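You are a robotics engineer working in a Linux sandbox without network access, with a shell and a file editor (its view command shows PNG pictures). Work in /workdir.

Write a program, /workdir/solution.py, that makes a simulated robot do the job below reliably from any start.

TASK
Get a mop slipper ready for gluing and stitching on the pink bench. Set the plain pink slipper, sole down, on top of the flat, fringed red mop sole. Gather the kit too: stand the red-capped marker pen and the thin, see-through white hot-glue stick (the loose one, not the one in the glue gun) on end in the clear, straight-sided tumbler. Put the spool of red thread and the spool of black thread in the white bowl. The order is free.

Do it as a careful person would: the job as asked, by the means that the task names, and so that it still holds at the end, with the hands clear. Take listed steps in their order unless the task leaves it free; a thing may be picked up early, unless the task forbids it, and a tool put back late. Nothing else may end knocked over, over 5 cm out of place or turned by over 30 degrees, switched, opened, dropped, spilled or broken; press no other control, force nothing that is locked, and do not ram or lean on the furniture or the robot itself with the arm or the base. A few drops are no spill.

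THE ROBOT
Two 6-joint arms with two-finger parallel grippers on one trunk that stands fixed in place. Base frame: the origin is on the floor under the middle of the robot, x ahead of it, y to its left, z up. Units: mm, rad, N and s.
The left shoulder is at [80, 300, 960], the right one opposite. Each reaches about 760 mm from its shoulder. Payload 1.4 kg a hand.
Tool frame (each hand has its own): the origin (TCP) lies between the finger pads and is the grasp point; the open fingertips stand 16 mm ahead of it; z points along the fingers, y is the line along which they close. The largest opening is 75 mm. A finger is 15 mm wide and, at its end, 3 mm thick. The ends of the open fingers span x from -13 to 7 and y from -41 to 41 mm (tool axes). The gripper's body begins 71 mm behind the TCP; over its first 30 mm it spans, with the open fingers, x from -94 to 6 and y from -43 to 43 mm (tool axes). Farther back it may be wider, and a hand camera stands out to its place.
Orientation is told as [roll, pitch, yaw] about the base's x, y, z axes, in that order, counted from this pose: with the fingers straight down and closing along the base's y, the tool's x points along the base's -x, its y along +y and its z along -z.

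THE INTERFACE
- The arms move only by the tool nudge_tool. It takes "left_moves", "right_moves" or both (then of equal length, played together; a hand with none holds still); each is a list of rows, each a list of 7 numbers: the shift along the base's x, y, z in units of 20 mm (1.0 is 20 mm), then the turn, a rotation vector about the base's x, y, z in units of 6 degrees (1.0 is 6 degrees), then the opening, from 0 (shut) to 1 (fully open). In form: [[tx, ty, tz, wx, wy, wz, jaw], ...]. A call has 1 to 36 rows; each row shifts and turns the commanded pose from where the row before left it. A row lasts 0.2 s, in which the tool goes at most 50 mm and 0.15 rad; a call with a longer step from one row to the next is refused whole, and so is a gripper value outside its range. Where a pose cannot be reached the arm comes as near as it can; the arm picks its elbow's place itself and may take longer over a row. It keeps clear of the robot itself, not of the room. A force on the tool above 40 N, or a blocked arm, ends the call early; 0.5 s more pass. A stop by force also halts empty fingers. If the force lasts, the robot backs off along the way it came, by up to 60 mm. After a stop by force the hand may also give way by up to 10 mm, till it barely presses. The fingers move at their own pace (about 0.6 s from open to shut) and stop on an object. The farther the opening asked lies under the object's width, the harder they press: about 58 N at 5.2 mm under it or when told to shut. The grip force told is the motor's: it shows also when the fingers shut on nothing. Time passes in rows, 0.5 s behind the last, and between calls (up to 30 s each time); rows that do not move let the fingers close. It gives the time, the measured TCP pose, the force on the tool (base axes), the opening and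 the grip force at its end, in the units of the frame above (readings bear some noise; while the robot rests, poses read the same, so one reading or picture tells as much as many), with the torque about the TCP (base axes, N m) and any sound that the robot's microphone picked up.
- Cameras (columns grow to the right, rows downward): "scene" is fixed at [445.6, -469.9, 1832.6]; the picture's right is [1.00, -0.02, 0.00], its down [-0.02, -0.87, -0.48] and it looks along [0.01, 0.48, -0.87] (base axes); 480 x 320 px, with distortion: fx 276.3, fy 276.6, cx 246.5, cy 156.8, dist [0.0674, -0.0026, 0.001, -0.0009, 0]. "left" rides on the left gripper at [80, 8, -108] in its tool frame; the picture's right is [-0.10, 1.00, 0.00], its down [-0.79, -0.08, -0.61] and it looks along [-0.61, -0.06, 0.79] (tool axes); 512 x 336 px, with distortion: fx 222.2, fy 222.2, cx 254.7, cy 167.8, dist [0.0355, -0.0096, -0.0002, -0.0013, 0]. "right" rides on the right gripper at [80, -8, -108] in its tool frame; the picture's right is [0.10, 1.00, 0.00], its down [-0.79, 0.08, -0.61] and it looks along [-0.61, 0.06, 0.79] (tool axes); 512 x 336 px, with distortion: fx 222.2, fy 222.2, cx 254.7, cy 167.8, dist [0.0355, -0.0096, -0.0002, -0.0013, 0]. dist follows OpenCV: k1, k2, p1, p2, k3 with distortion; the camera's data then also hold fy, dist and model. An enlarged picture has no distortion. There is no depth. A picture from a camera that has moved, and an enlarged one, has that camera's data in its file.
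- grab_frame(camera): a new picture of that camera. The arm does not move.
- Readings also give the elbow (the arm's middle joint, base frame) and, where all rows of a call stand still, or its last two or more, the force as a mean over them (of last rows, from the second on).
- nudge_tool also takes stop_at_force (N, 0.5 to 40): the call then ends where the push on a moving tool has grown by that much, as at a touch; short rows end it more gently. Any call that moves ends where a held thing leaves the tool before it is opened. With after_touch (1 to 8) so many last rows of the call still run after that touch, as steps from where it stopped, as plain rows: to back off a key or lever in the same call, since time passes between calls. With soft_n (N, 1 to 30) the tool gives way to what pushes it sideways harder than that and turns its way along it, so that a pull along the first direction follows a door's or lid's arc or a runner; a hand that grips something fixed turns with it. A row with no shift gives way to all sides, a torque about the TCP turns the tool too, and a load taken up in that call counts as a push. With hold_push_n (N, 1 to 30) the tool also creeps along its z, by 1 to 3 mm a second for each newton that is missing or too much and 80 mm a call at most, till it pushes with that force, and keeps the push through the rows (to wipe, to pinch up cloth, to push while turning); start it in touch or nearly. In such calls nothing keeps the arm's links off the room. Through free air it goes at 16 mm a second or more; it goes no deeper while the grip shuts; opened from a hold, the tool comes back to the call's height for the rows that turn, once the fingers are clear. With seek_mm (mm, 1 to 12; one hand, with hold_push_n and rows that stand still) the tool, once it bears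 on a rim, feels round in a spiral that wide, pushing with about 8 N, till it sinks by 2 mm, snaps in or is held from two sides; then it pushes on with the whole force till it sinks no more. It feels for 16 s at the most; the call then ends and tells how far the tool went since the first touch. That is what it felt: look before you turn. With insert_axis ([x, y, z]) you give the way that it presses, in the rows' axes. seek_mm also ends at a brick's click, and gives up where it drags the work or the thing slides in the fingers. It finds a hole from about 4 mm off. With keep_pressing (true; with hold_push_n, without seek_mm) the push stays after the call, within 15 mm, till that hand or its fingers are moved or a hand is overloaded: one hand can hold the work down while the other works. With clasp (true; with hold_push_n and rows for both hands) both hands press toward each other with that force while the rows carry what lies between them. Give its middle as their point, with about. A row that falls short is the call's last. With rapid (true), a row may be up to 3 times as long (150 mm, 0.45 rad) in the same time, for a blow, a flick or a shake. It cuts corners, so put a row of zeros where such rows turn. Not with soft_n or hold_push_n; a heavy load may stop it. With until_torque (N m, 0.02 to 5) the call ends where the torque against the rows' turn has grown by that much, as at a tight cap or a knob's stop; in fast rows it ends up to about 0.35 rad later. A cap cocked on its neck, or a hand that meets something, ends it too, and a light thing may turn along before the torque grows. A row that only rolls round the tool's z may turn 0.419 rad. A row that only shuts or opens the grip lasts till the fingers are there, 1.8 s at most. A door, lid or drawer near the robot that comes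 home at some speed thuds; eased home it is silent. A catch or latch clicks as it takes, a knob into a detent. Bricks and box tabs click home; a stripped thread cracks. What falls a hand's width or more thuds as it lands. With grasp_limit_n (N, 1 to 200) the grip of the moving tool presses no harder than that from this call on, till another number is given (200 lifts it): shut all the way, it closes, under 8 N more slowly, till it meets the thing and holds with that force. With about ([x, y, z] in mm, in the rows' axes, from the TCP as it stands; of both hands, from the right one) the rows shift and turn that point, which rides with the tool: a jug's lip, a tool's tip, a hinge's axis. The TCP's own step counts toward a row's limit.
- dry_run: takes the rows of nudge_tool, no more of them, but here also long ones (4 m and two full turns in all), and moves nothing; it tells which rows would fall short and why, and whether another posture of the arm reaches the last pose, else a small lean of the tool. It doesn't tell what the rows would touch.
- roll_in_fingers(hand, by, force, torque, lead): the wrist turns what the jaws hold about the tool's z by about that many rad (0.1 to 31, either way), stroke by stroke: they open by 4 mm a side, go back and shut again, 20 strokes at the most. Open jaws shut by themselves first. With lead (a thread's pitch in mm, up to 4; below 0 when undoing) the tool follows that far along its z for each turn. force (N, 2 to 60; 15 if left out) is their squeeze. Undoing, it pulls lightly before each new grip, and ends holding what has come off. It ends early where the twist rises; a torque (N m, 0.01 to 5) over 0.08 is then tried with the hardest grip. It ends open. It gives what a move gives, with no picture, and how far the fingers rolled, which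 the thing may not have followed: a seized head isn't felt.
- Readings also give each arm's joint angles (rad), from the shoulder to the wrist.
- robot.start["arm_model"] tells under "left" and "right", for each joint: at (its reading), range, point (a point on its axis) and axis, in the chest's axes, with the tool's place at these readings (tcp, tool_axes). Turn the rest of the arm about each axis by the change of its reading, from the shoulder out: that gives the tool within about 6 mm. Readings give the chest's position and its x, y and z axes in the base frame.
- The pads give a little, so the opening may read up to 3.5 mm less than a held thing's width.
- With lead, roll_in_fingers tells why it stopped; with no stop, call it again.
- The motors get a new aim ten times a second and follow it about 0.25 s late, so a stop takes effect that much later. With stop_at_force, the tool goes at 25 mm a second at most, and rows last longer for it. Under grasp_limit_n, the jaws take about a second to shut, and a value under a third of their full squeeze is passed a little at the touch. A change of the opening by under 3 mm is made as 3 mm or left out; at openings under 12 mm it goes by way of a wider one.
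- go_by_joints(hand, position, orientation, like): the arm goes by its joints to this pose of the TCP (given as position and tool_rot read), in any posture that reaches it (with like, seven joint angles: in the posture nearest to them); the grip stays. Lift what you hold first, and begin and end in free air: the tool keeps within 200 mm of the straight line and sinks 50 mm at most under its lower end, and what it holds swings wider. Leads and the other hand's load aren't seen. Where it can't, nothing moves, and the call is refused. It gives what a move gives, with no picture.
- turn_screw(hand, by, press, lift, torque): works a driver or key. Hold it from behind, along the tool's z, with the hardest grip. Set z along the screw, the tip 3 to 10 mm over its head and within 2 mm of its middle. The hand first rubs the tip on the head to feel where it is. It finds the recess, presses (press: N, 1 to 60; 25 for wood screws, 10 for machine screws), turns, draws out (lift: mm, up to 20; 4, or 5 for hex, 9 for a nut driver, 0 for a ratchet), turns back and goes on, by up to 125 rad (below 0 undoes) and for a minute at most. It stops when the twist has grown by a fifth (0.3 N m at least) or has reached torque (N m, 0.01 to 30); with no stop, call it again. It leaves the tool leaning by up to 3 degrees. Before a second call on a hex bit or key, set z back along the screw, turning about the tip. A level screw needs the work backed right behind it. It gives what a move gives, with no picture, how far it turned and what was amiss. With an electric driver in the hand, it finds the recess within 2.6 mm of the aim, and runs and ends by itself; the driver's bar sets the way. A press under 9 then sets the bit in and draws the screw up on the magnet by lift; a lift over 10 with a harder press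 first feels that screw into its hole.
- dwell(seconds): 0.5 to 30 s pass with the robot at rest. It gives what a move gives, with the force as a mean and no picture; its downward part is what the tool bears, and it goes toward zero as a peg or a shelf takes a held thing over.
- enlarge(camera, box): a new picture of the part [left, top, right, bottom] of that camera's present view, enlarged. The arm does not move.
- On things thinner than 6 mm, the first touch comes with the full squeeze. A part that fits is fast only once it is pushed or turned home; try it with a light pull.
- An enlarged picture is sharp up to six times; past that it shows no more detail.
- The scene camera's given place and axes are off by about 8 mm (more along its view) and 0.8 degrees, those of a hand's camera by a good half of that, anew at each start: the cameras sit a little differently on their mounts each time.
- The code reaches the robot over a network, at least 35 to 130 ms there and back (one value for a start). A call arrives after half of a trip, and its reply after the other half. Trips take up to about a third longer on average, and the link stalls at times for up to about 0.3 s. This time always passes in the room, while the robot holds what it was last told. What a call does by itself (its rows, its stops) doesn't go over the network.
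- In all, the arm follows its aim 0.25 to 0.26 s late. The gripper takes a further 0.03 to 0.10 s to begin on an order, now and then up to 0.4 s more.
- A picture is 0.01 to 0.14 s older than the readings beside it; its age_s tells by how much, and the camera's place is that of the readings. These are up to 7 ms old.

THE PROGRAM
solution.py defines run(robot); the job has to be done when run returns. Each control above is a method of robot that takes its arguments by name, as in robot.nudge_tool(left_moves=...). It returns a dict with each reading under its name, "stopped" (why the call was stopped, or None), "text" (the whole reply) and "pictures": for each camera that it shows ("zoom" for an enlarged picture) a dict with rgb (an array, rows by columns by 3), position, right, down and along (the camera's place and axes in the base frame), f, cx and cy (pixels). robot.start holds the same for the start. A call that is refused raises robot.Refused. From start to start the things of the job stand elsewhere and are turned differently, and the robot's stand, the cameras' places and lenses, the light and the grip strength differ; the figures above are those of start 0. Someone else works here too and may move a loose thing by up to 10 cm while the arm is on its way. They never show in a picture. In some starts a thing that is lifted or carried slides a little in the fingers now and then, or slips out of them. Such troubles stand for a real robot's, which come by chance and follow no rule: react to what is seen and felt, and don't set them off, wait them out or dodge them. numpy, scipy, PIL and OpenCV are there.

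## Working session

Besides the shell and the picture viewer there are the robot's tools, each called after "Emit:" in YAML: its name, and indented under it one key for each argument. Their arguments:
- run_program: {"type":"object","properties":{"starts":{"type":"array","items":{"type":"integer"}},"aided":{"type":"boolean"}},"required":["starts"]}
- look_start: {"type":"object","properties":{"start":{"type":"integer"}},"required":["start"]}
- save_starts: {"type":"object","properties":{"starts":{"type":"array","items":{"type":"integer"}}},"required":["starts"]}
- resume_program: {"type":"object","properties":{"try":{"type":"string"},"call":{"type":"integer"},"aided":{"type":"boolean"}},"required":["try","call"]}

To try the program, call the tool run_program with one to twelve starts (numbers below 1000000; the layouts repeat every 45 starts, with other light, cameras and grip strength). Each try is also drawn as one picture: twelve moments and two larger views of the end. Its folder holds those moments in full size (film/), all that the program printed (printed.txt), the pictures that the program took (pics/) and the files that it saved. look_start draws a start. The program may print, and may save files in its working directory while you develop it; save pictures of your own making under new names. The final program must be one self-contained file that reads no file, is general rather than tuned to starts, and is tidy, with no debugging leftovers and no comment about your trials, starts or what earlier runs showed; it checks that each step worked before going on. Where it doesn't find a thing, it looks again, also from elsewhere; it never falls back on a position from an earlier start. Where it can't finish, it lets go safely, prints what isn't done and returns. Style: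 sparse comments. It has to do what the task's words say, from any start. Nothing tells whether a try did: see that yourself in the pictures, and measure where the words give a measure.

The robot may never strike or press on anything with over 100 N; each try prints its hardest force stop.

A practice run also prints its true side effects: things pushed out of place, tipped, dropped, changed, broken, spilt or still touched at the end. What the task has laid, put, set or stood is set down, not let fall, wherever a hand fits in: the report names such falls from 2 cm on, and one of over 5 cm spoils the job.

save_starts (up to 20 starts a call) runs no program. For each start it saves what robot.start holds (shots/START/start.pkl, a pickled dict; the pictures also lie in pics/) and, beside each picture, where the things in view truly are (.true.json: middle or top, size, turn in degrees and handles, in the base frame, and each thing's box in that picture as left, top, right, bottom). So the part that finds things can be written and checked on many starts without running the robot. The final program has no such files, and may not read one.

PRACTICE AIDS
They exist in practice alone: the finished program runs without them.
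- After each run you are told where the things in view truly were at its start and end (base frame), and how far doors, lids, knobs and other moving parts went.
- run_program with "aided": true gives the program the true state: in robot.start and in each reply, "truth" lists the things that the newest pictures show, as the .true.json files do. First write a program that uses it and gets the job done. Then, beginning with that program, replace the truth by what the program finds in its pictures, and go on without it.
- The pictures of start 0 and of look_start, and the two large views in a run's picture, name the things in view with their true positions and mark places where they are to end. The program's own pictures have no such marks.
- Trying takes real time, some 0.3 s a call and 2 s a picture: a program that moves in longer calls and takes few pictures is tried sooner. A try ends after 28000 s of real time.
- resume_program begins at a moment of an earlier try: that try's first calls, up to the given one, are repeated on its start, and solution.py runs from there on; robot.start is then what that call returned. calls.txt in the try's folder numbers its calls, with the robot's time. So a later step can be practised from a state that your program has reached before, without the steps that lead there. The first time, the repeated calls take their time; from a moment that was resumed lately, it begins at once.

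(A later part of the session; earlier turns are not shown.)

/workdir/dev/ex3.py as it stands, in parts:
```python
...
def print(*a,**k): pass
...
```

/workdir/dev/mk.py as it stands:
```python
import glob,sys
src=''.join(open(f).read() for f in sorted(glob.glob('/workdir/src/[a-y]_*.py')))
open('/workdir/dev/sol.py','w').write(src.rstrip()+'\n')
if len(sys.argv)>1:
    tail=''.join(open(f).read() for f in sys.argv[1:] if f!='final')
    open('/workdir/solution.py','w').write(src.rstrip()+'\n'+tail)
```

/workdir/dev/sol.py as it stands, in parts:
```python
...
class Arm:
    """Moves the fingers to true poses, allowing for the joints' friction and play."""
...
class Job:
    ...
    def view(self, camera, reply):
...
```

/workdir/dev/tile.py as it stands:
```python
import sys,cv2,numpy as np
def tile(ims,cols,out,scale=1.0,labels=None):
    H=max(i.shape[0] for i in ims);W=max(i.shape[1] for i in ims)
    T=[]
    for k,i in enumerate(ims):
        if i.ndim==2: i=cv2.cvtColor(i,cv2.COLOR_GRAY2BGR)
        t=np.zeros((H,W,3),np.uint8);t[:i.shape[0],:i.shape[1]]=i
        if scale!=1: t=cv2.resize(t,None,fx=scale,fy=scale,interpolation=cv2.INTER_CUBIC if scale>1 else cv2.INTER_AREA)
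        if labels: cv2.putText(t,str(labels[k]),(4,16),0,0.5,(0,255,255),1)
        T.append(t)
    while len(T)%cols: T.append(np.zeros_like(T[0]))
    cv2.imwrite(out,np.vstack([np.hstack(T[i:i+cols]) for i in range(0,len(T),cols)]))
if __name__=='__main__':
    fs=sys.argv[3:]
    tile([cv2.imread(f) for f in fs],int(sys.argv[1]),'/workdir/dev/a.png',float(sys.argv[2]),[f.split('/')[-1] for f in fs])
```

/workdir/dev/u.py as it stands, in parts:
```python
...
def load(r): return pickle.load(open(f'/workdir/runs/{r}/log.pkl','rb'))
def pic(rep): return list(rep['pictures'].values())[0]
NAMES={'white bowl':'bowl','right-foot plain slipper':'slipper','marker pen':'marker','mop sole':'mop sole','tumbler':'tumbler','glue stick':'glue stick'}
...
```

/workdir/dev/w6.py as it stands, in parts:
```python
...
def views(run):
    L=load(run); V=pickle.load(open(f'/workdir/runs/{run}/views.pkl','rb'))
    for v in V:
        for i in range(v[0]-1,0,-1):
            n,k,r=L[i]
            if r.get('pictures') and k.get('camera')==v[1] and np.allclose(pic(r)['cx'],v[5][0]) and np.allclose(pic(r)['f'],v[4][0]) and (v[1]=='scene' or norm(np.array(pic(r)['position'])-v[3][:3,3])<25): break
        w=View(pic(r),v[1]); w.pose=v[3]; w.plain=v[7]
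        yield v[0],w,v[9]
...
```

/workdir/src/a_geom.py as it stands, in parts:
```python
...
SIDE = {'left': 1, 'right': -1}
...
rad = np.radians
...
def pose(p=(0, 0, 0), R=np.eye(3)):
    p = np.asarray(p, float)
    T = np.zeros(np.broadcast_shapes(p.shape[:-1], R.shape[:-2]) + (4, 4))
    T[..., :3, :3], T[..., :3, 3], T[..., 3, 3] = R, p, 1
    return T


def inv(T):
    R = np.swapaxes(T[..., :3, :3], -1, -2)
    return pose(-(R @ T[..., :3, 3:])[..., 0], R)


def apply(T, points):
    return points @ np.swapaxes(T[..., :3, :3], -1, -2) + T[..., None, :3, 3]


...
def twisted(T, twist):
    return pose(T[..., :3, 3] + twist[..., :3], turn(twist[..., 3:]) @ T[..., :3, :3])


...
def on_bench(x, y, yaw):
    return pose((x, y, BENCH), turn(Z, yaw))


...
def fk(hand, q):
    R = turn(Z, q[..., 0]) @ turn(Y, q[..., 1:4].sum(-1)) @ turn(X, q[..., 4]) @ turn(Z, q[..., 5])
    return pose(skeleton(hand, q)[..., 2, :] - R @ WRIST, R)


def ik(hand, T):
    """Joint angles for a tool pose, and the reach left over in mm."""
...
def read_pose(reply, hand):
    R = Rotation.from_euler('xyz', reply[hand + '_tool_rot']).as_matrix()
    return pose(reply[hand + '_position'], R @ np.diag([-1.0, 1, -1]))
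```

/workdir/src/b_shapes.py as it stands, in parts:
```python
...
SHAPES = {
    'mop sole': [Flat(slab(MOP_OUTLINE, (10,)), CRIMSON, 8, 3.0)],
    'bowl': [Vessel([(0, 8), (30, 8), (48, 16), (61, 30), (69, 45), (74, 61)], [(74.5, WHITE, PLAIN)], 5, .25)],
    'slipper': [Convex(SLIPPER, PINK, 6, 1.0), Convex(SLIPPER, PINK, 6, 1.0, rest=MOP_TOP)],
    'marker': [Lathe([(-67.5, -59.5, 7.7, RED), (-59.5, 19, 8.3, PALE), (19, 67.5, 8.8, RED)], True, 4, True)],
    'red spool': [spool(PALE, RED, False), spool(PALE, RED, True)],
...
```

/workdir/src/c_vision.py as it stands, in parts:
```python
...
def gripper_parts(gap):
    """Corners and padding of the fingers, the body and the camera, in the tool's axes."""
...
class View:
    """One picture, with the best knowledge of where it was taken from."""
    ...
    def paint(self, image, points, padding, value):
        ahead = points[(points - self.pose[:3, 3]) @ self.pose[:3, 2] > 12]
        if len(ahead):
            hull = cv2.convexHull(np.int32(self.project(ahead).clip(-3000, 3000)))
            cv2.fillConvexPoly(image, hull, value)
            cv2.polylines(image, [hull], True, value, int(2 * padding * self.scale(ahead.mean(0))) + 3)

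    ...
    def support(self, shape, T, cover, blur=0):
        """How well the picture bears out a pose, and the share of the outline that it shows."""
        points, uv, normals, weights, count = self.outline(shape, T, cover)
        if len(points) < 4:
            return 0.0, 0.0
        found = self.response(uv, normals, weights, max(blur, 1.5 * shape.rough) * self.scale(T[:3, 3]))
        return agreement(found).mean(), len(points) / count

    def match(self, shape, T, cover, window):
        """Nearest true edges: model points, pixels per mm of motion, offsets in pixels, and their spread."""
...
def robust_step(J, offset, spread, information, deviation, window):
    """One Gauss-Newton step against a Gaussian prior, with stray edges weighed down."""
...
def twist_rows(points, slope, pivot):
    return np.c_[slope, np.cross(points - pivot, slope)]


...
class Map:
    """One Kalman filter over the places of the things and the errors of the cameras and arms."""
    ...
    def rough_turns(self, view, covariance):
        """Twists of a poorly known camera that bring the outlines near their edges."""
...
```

View /workdir/dev/a.png

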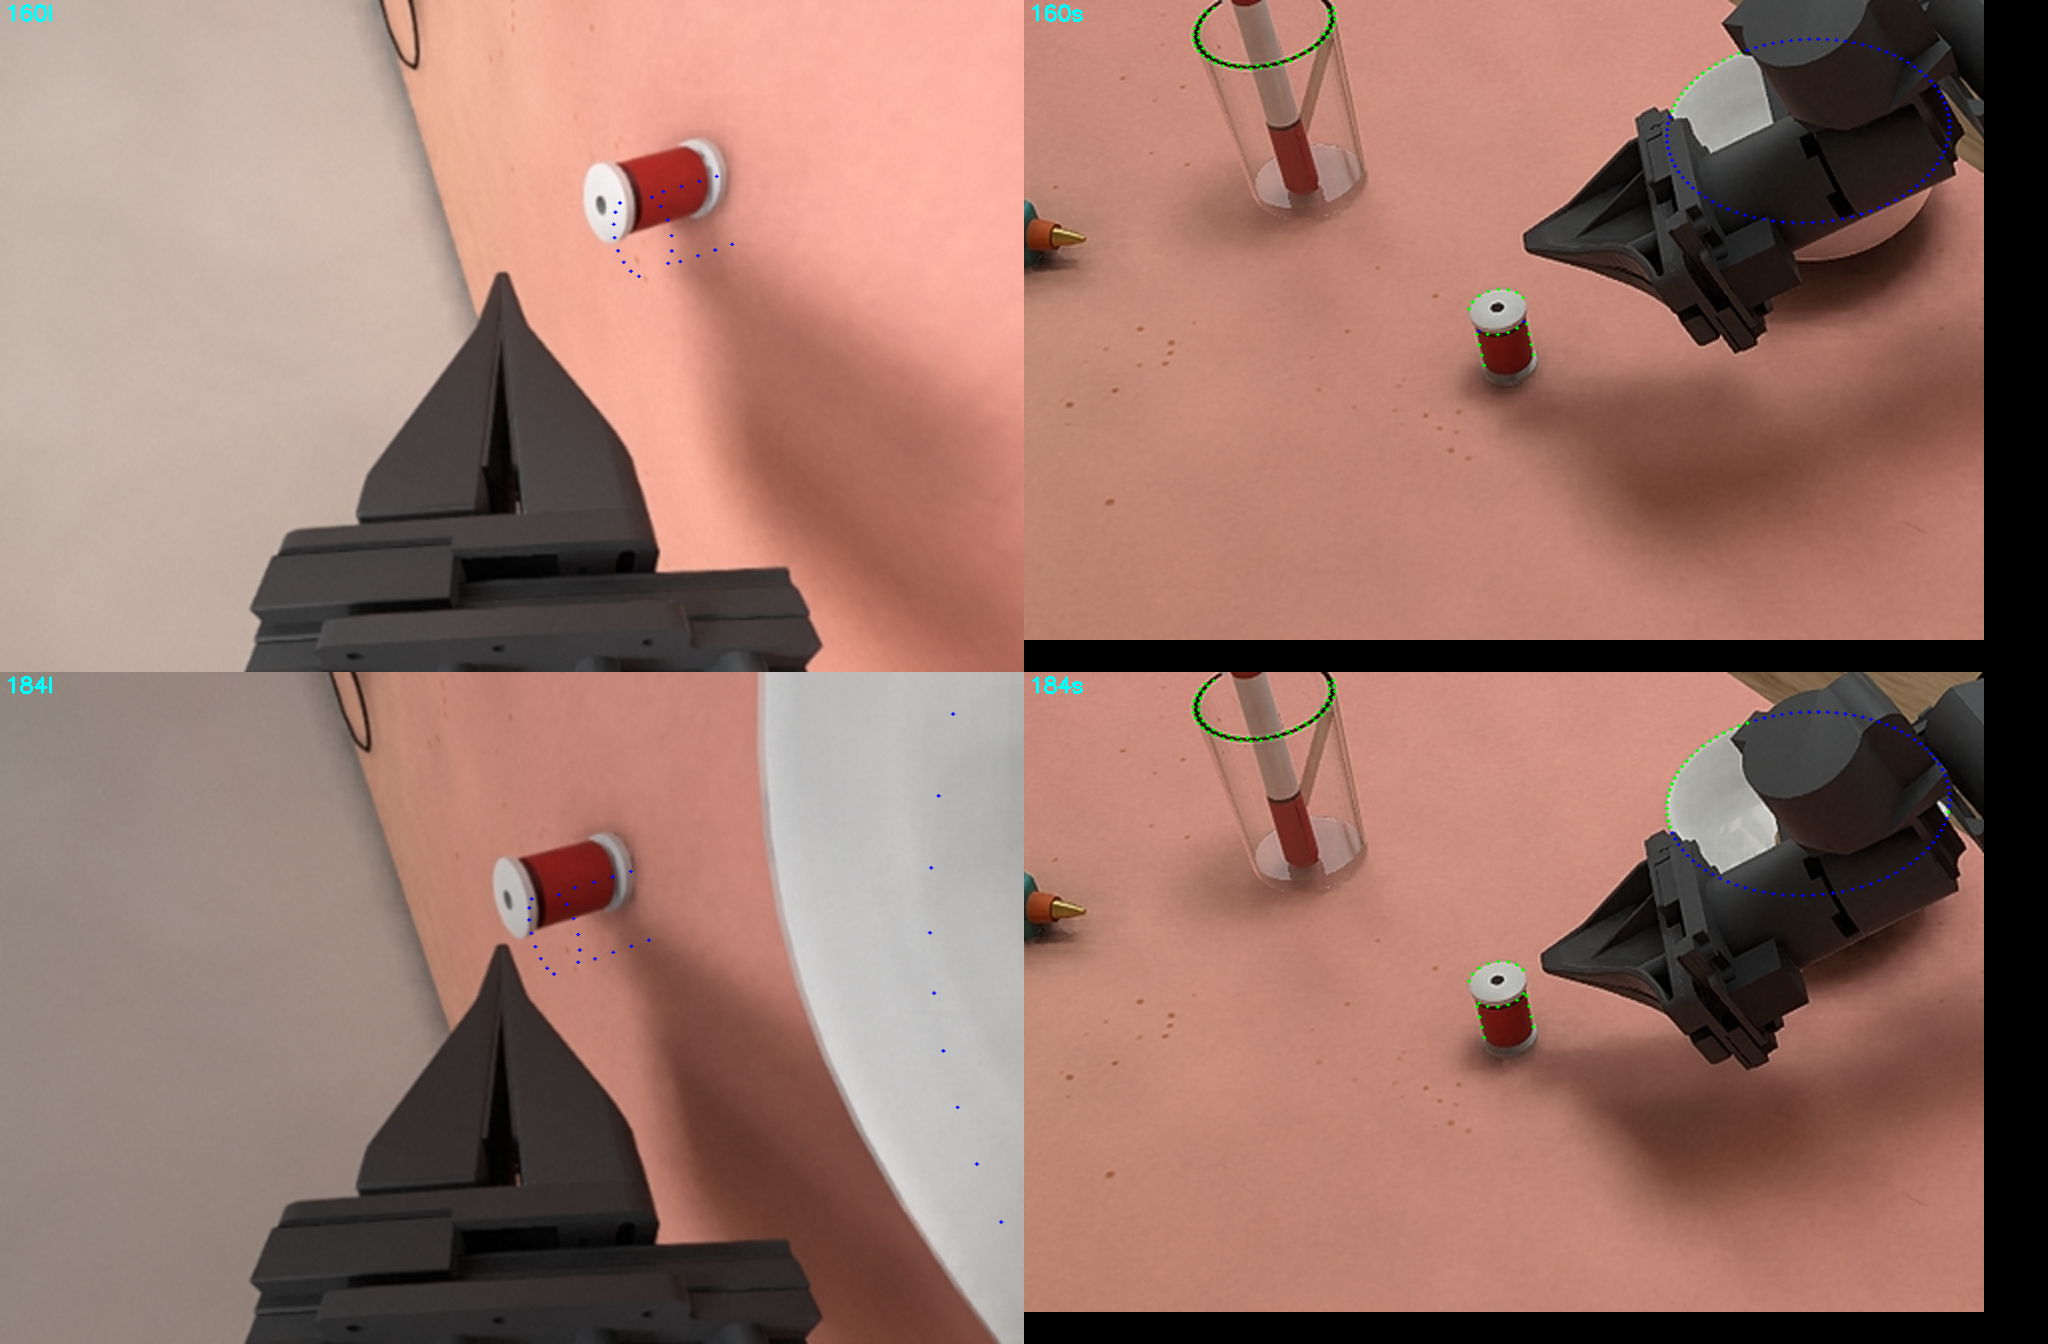

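```bash
cd /workdir/dev; cat u.py; sed -n 1,80p c6.py; sed -n 20,62p ../runs/017_start18/notes.txt | cut -c1-220
```

```text
import sys,pickle,time,os
sys.path.insert(0,'/workdir/dev')
from sol import *
from tile import tile
np.set_printoptions(precision=2,suppress=True,linewidth=200)
def load(r): return pickle.load(open(f'/workdir/runs/{r}/log.pkl','rb'))
def pic(rep): return list(rep['pictures'].values())[0]
NAMES={'white bowl':'bowl','right-foot plain slipper':'slipper','marker pen':'marker','mop sole':'mop sole','tumbler':'tumbler','glue stick':'glue stick'}
def truths(T):
    o={}
    for t in T:
        n=NAMES.get(t['name'])
        if t['name']=='thread spool': n='spool1' if 'spool0' in o else 'spool0'
        if n: o[n]=np.r_[t['centre'][:2],rad(t['yaw'])]
    return o
def show(view,items,k=2):
    im=cv2.resize(np.uint8(view.rgb[:,:,::-1]),None,fx=k,fy=k,interpolation=cv2.INTER_CUBIC)
    for shape,T,cover in items:
        pts,uv,n,w,_=view.outline(shape,T,view.robot if cover is None else cover)
        if len(uv)<1: continue
        r=view.response(uv,n,w,1.5*shape.rough*view.scale(T[:3,3]))
        for u,a in zip(uv,r): cv2.circle(im,tuple(np.int32(((u+.5)*k-.5)*8)),9,(0,255,0) if a>.4 else (255,0,0),-1,cv2.LINE_AA,3)
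    return im
def benchcol(view):
    G=grid(np.arange(520,850,15),np.arange(-450,500,15),(BENCH,)).T
    uv=view.project(G);uv=uv[view.inside(uv)];uv=uv[view.sample(view.robot,uv)==0]
    return np.float32(np.median(view.sample(view.rgb,uv),0))
def P(p): return pose((p[0],p[1],BENCH),turn(Z,p[2]))
from u import *
import glob
FR=rad([.19,.52,.42,.36,.3,.28])
rows=[]
for d in sorted(glob.glob('/workdir/runs/015_*')):
  L=load(d.split('/')[-1])
  for hand in SIDE:
    C=read_pose(L[0][2],hand); pa=pr=ik(hand,C)[0]; res=[]
    for i in range(1,len(L)):
        n,k,rep=L[i]
        if n!='nudge_tool' or hand+'_moves' not in k: continue
        m=np.array(k[hand+'_moves']); ms=99
        for row in m: C=twisted(C,row[:6]*np.repeat([20,rad(6)],3)); ms=min(ms,ik(hand,C)[1])
        qa,sp=ik(hand,C); R=read_pose(rep,hand); qr,sr=ik(hand,R)
        if rep['stopped'] or ms<1: break
        st=np.degrees(qa-pa)[1:4]
        J=np.array([(fk(hand,qr+1e-4*e)[2,3]-fk(hand,qr)[2,3])/1e-4 for e in np.eye(6)[1:4]])
        if abs(C[2,3]-R[2,3])<20: res.append(np.r_[np.degrees(qa[2]),st,J*np.sign(st)*FR[1:4],C[2,3]-R[2,3],len(m),R[2,3]])
        pa,pr=qa,qr
    if res: rows.append(np.array(res))
A=np.vstack(rows)
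big=(np.abs(A[:,1:4])>2.5).all(1)&(A[:,-1]>880)
for a,b in ((0,22),(22,30),(30,45),(45,130)):
    k=big&(A[:,0]>=a)&(A[:,0]<b)
    Xm=np.c_[A[k,4:7],np.ones(k.sum())];c=np.linalg.lstsq(Xm,A[k,7],rcond=None)[0]
    print(a,b,k.sum(),c,'res',(A[k,7]-Xm@c).std(),'plain',(A[k,7]-A[k,4:7].sum(1)).std())
 14 fuse [scene] -> mop s:[1.00,1.00] slipp:[0.95,1.00] red s:[1.00,1.00] 
 15 travel [left,[400. 250. 995.]] ->  err [ 0.7 -1.2 -0.2] gap 75.0 
 17 travel [left,[480. 170. 990.]] ->  err [-1.4 -0.3  1. ] gap 75.0 
 19 travel [left,[490. 360. 990.]] ->  err [ 0.9  0.7 -1.1] gap 75.0 
 20 fuse_fingertips [75.00] -> True [-8.2  0.   3.4]
 20 fuse [left] -> mop s:[0.99,0.51] bowl:[1.00,0.28] slipp:[0.97,1.00] marke:[0.98,0.26] glue :[0.83,1.00] 
 20 fuse [left] -> mop s:[0.91,0.70] bowl:[0.99,0.91] slipp:[0.91,0.90] black:[0.90,0.64] glue :[0.78,0.71] 
 20 fuse [left] -> mop s:[0.93,0.86] bowl:[0.99,0.45] slipp:[0.94,0.80] glue :[0.69,0.74] 
 21 travel [left,[235. 300. 975.]] ->  err [-1.   0.7  0.3] gap 75.0 
 22 travel [right,[ 400. -250.  995.]] ->  err [ 0.3 -1.  -0.3] gap 75.0 
 24 travel [right,[ 480. -170.  990.]] ->  err [1.2 1.3 0.5] gap 75.0 
 26 travel [right,[ 490. -360.  990.]] ->  err [ 1.9  0.3 -0.8] gap 75.0 
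 27 fuse_fingertips [75.00] -> True [ 1.2 -1.9 -1.5]
 27 fuse [right] -> mop s:[0.85,0.54] bowl:[0.77,0.28] slipp:[0.94,0.50] marke:[0.97,1.00] glue :[0.62,0.74] 
 27 fuse [right] -> mop s:[0.89,0.19] bowl:[0.95,0.77] slipp:[0.69,0.58] marke:[0.79,1.00] red s:[0.97,0.64] black:[0.92,1.00] glue :[0.63,1.00] 
 27 fuse [right] -> mop s:[0.76,0.27] bowl:[0.79,0.35] slipp:[1.00,0.19] marke:[0.85,1.00] black:[0.91,0.27] glue :[0.97,1.00] 
 28 travel [right,[ 235. -300.  975.]] ->  err [-0.2  1.7  0.2] gap 75.0 
 28 survey [] ->  
    left [-0.3  0.   0.   3.4 -2.8  3.2] [-0.1 -0.5  0.3 -8.7 -0.6  2.8]
    right [-0.1  0.1  0.   1.5 -0.3  1.6] [-0.   0.3  0.5  0.6 -2.4 -2.4]
    mop s [702.8 418.4  20.3] bowl [589.8  28.6   0. ] slipp [650.1 209.7  -0.1] marke [ 526.3 -274.9   67.1] red s [779.3   9.2   0. ] black [636.2 -86.7   0. ] tumbl [ 776.4 -183.3    0. ] glue  [ 534.6 -114.5  132.8]
 28 taking [left,slipper,False] -> Move(c0.7 p[631.2 209.7 849.8] pitch40 gap75) 
 28 choose  -> [left,slipper,direct] 
 28 taking [left,slipper,False] -> Move(c0.7 p[631.2 209.7 849.8] pitch40 gap75) 
 29 travel [left,[631.2 209.7 919.8]] ->  err [-0.1 -1.5 -5.5] gap 75.0 
 31 fuse [left] -> mop s:[0.89,0.46] bowl:[1.00,0.29] slipp:[-0.01,0.61] red s:[0.91,1.00] 
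 31 fuse [scene] -> mop s:[1.00,0.59] bowl:[0.99,0.65] slipp:[-0.01,0.92] marke:[0.94,0.12] red s:[1.00,1.00] black:[0.87,1.00] tumbl:[1.00,0.26] glue :[0.96,0.52] 
 31 search [slipper,140] -> [0.82,S,[728.5 172.2 800. ]] 
 31 fuse [left] -> mop s:[0.90,0.46] bowl:[1.00,0.29] slipp:[0.91,0.68] red s:[0.91,1.00] 
 31 fuse [scene] -> mop s:[1.00,0.59] bowl:[0.99,0.65] slipp:[0.92,1.00] marke:[0.94,0.12] red s:[1.00,1.00] black:[0.87,1.00] tumbl:[1.00,0.26] glue :[0.97,0.52] 
 31 look [left,slipper] ->  
 31 taking [left,slipper,False] -> Move(c1.4 p[708.6 172.4 849.4] pitch44 gap75) 
 32 travel [left,[708.6 172.4 919.4]] ->  err [-0.3 -3.5  3.7] gap 75.0 
 34 fuse [left] -> mop s:[0.88,0.19] slipp:[0.21,0.61] red s:[0.82,1.00] 
 34 fuse [scene] -> mop s:[1.00,0.65] bowl:[0.98,0.27] slipp:[0.75,0.95] red s:[1.00,1.00] black:[0.88,1.00] tumbl:[1.00,0.72] glue :[0.98,0.29] 
 34 search [slipper,140] -> [0.63,S,[732.5 171.  800. ]] 
 34 fuse [left] -> mop s:[0.89,0.19] slipp:[0.82,0.61] red s:[0.85,1.00] 
 34 fuse [scene] -> mop s:[1.00,0.65] bowl:[0.98,0.27] slipp:[0.84,0.95] red s:[1.00,1.00] black:[0.88,1.00] tumbl:[1.00,0.72] glue :[0.98,0.29] 
 34 look [left,slipper] ->  
 34 taking [left,slipper,False] -> Move(c1.1 p[711.4 170.  848.9] pitch48 gap75) 
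 35 go [[711.4 170.  918.9]] ->  err [-0.4 -1.7 -0. ] F [-9.2, 2.4, -1.6] gap 75.0 n=2 
 35 approach [left,slipper,f,70] -> Move(c1.1 p[711.4 170.  848.9] pitch48 gap75) 
 39 go [[711.4 170.  887.7]] ->  err [-2.3 -0.1 -3.8] F [3.2, -1.1, 1.6] gap 75.0 n=2 
```

```bash
cd /workdir/dev; python3 - <<'E'
from u import *
L=load('017_start18')
for t in L[159][2]['truth'] or []: print(t)
print(L[159][0],L[159][1], [k for k in L[159][2]])
print(L[158][0],L[158][1], [k for k in L[158][2]])
E
cat c4.py | head -60; cat tips.py | head -30
```

```text
{'name': 'thread spool', 'centre': [780.0, 11.0, 821.0], 'size': [28.0, 28.0, 43.0], 'yaw': 148.0, 'tilt': 0, 'foot_top_z': [800.0, 843.0]}
{'name': 'white bowl', 'centre': [590.0, 30.0, 831.0], 'size': [150.0, 146.0, 61.0], 'yaw': 0.0, 'tilt': 0, 'foot_top_z': [800.0, 861.0]}
{'name': 'thread spool', 'centre': [605.0, 40.0, 828.0], 'size': [28.0, 28.0, 43.0], 'yaw': 134.0, 'tilt': 0, 'foot_top_z': [807.0, 850.0]}
{'name': 'tumbler', 'centre': [777.0, -182.0, 855.0], 'size': [72.0, 70.0, 110.0], 'yaw': -163.0, 'tilt': 0, 'foot_top_z': [800.0, 910.0]}
{'name': 'marker pen', 'centre': [784.0, -174.0, 876.0], 'size': [135.0, 20.0, 18.0], 'yaw': -4.0, 'tilt': 90, 'foot_top_z': [809.0, 944.0]}
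{'name': 'right-foot plain slipper', 'centre': [704.0, 417.0, 850.0], 'size': [270.0, 104.0, 69.0], 'yaw': 20.0, 'tilt': 0, 'foot_top_z': [816.0, 885.0]}
{'name': 'mop sole', 'centre': [701.0, 420.0, 808.0], 'size': [322.0, 156.0, 16.0], 'yaw': 20.0, 'tilt': 0, 'foot_top_z': [800.0, 816.0]}
{'name': 'glue gun trigger', 'centre': [985.0, -256.0, 816.0], 'moves': 'slides', 'axis': [0.62, -0.79, 0.0], 'now': -0.0, 'shut_open': [0.0, 14.0]}
{'name': 'glue gun', 'centre': [979.0, -249.0, 816.0], 'size': [166.0, 124.0, 32.0], 'yaw': 128.0, 'tilt': 0, 'foot_top_z': [800.0, 832.0]}
grab_frame {'camera': 'left'} ['stopped', 'text', 'taken', 'truth', 'pictures']
enlarge {'camera': 'scene', 'box': [121.23584326718414, 111.3633972209046, 249.63009957396548, 196.95956809209216]} ['stopped', 'text', '3.75 times; it has an f, cx and cy of its own', 'truth', 'pictures']
from u import *
import glob
rows=[]
for d in sorted(glob.glob('/workdir/runs/015_*')):
  L=load(d.split('/')[-1])
  for hand in SIDE:
    C=read_pose(L[0][2],hand); pa=pr=ik(hand,C)[0]; ok=True
    for i in range(1,len(L)):
        n,k,rep=L[i]
        if n!='nudge_tool' or hand+'_moves' not in k: continue
        m=np.array(k[hand+'_moves']); ms=99
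        for row in m: C=twisted(C,row[:6]*np.repeat([20,rad(6)],3)); ms=min(ms,ik(hand,C)[1])
        qa,sp=ik(hand,C); qr,sr=ik(hand,read_pose(rep,hand))
        if rep['stopped'] or ms<1: break
        rows.append((d.split('start')[-1],i,len(m),np.degrees(qa),np.degrees(qr),np.degrees(qa-pa),np.degrees(qr-pr),sp,sr,np.abs(m[:,:6]).sum()==0))
        pa,pr=qa,qr
el=np.array([r[3][2] for r in rows]);dv=np.array([r[3]-r[4] for r in rows])
for a,b in ((0,15),(15,20),(20,25),(25,30),(30,40),(40,60),(60,120)):
    k=(el>=a)&(el<b);print(a,b,k.sum(),dv[k].mean(0),dv[k].std(0),np.abs(dv[k]).max(0))
for r in rows:
    if abs(r[3][2]-r[4][2])>1.8: print(r[0],r[1],r[2],'el %.1f'%r[3][2],'dev',(r[3]-r[4])[1:4],'aimstep',r[5][1:4],'readstep',r[6][1:4],'%.1f %.1f'%r[7:9],'ZERO'*int(r[9]))
from fit0 import *
def ray(p,uv):
    K=np.array([[p['f'],0,p['cx']],[0,p.get('fy',p['f']),p['cy']],[0,0,1]])
    x=cv2.undistortPoints(np.array(uv,float).reshape(-1,1,2),K,np.array(p.get('dist',[0]*5),float)).reshape(-1,2)
    return unit(np.c_[x,np.ones(len(x))]@np.array([p['right'],p['down'],p['along']]))
def tip(g,u0):
    x0,y0=int(u0[0])-26,int(u0[1])-26
    w=cv2.resize(g[y0:y0+70,x0:x0+52],None,fx=4,fy=4,interpolation=cv2.INTER_CUBIC)
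    dark=np.percentile(w,5)
    th=dark+.3*(np.percentile(w,60)-dark)
    for it in range(2):
        m=cv2.morphologyEx((w<th).astype(np.uint8),cv2.MORPH_OPEN,np.ones((5,5)))
        n,l,st,_=cv2.connectedComponentsWithStats(m);m=l==1+np.argmax(st[1:,4]);ys,xs=np.nonzero(m)
        top=ys.min();cx=xs[ys<top+10].mean()
        bg=np.median(w[max(0,top-14):max(1,top-6),max(0,int(cx)-10):int(cx)+10]);fg=np.median(w[m&(np.arange(len(w))[:,None]<top+50)]);th=(bg+fg)/2
    k=ys<top+12
    return np.array([x0+(xs[k].mean()+.5)/4-.5,y0+(ys[k].mean()+.5)/4-.5])
def tipfit(p,rgb,tcp,R,gap):
    g=rgb.astype(np.float32).max(2)
    U=[tip(g,proj(p,tcp+R@[5,sg*(gap/2+1.75),15])) for sg in(-1,1)]
    d=ray(p,U)@R;c=R.T@(p['position']-tcp)
    ab=np.linalg.lstsq(np.c_[-d[0],d[1]],[0,gap+3.5,0],rcond=None)[0]
    return c+(ab[0]*d[0]+ab[1]*d[1])/2,ab[1]*d[1]-ab[0]*d[0],c
if __name__=='__main__':
  for h in('right','left'):
    A=[]
    for s in range(50):
        d=pickle.load(open(f'shots/{s}/start.pkl','rb'));p=d['pictures'][h];tcp,R=pose_of(d,h)
        A.append(np.concatenate(tipfit(p,p['rgb'],tcp,R,d[h+'_finger_gap'])))
    A=np.array(A);print(h,np.median(A,0),A.mean(0),A.std(0));print(A[[0,3,4,5,8,13]])
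```

```bash
cd /workdir/dev; cat > k1.py <<'E'
"""true hand-camera poses of aided runs -> cal/RUN.pkl"""
from u import *
import glob
os.makedirs('cal',exist_ok=True)
def items(T):
    o=[]
    for t in T:
        if 'tilt' not in t: continue
        n=t['name'];c=t['centre'];f=t['foot_top_z'][0];y=rad(t['yaw'])
        if n=='thread spool' and f<802 and t['tilt']<3 and t['foot_top_z'][1]>840: o.append(('spool',on_bench(c[0],c[1],0)))
        elif n in('white bowl','tumbler') and f<802: o.append((NAMES[n],on_bench(c[0],c[1],0)))
        elif n in('marker pen','glue stick','mop sole') and f<802 and t['tilt']<3: o.append((NAMES[n],on_bench(c[0],c[1],y)))
        elif n.startswith('right-foot') and f<802 and t['tilt']<3: o.append(('slipper',on_bench(c[0],c[1],y)))
    return o
def fit(view,its,start,prior):
    dev=start.copy(); info=np.linalg.inv(prior); base_=view.told
    for window in (8,5,3,2,2):
        view.pose=twisted(base_,dev); rows=[]
        for sh,T,cov in its:
            p,s,o,sp=view.match(sh,T,cov,window)
            rows.append((-twist_rows(p,s,view.pose[:3,3]),o,sp))
        step,H=robust_step(*map(np.concatenate,zip(*rows)),info,dev,window); dev=dev+step
    view.pose=twisted(base_,dev)
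    sup=[view.support(sh,T,cov) for sh,T,cov in its]
    return sum(a*b for a,b in sup),dev,H-info,sup
def do(run):
    L=load(run); st=L[0][2]; q={h:ik(h,read_pose(st,h))[0] for h in SIDE}; gap={h:75 for h in SIDE}; jaw={h:1 for h in SIDE}
    W=Map(st); plain={}; out=[]; V=pickle.load(open(f'/workdir/runs/{run}/views.pkl','rb'))
    for v in V: plain[v[1]]=v[7]
    prior=np.diag(np.r_[7,7,7,rad([3,3,3])]**2)
    for i,(n,k,r) in enumerate(L):
        if n=='nudge_tool':
            for h in SIDE:
                if h+'_moves' in k:
                    rd=ik(h,read_pose(r,h))[0]; q[h]=np.clip(q[h],rd-Arm.PLAY,rd+Arm.PLAY); gap[h]=r[h+'_finger_gap']; jaw[h]=k[h+'_moves'][-1][6]
        if n=='grab_frame' and k['camera'] in SIDE and r.get('truth') and k['camera'] in plain:
            h=k['camera']; view=View(pic(r),h); view.plain=plain[h]; tool=fk(h,q[h])
            for pts,_ in gripper_parts(gap[h])[:3]: view.paint(view.robot,apply(tool,pts),8,255)
            its=items(r['truth'])
            if jaw[h]==0 and gap[h]>2: held=True
            else: held=False
            if not its: continue
            best=None
            rng=np.random.default_rng(0)
            def covers(its):
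                o=[]
                for a,(sh,T) in enumerate(its):
                    c=np.zeros_like(view.robot)
                    for b,(s2,T2) in sorted(enumerate(its),key=lambda e:e[1][0].cloud[:,2].max()):
                        if a!=b: view.paint(c,apply(T2,s2.cloud),3,int(s2.cloud[:,2].max()))
                    o.append((sh,T,np.maximum(c,view.robot)))
                return o
            # colours of spools
            cand=[]
            ns=sum(a=='spool' for a,_ in its)
            for cols in ([['red spool','black spool'],['black spool','red spool']] if ns else [[]]):
                cc=iter(cols); cand.append([(SHAPES[next(cc) if a=='spool' else a][0],T) for a,T in its])
            for c in cand:
                view.pose=view.told
                class TT: pass
                ts=[]
                for sh,T in c: t=TT(); t.shape=sh; t.T=T; ts.append(t)
                W.known=lambda but=(): ts; W.place=lambda t,x=None: t.T
                starts=W.rough_turns(view,prior)
                for s in starts:
                    view.pose=twisted(view.told,s)
                    f=fit(view,covers(c),s,prior)
                    if best is None or f[0]>best[0]: best=f
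            share=sum(b for a,b in best[3])
            if share>.3: out.append(dict(i=i,hand=h,q=q[h].copy(),told=view.told,true=twisted(view.told,best[1]),H=best[2],sup=best[0]/share,share=share,held=held,gap=gap[h],names=[a for (a,_),s in zip(its,best[3]) if s[1]>.2]))
    pickle.dump(dict(views=out,mount=W.mount,home=W.home),open(f'cal/{run}.pkl','wb'))
    return len(out)
if __name__=='__main__':
    for p in sys.argv[1:]:
        for d in sorted(glob.glob('/workdir/runs/%s*'%p)):
            run=d.split('/')[-1]
            if os.path.exists(d+'/log.pkl') and not os.path.exists(f'cal/{run}.pkl'): t=time.time(); print(run,do(run),'%.0fs'%(time.time()-t),flush=True)
E
python3 mk.py; export OMP_NUM_THREADS=1; (python3 k1.py 017_start1 017_start2 016 > k1a.txt 2>&1 &) ; timeout 500 python3 k1.py 017_start3 015; cat k1a.txt
```

```text
017_start30 22 7s
017_start31 21 6s
017_start32 25 6s
017_start33 21 6s
017_start34 34 9s
015_start13 27 7s
015_start14 21 6s
015_start15 21 6s
015_start17 24 6s
015_start19 19 5s
015_start20 19 5s
015_start21 21 6s
015_start22 21 6s
015_start23 22 7s
015_start24 25 6s
015_start39 21 6s
015_start7 21 5s
017_start16 17 6s
017_start18 32 8s
017_start25 25 7s
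017_start26 21 5s
017_start27 21 6s
017_start28 21 6s
017_start29 23 6s
016_start16 43 15s
016_start18 32 10s
016_start39 24 6s
016_start41 23 6s
016_start9 21 6s
```

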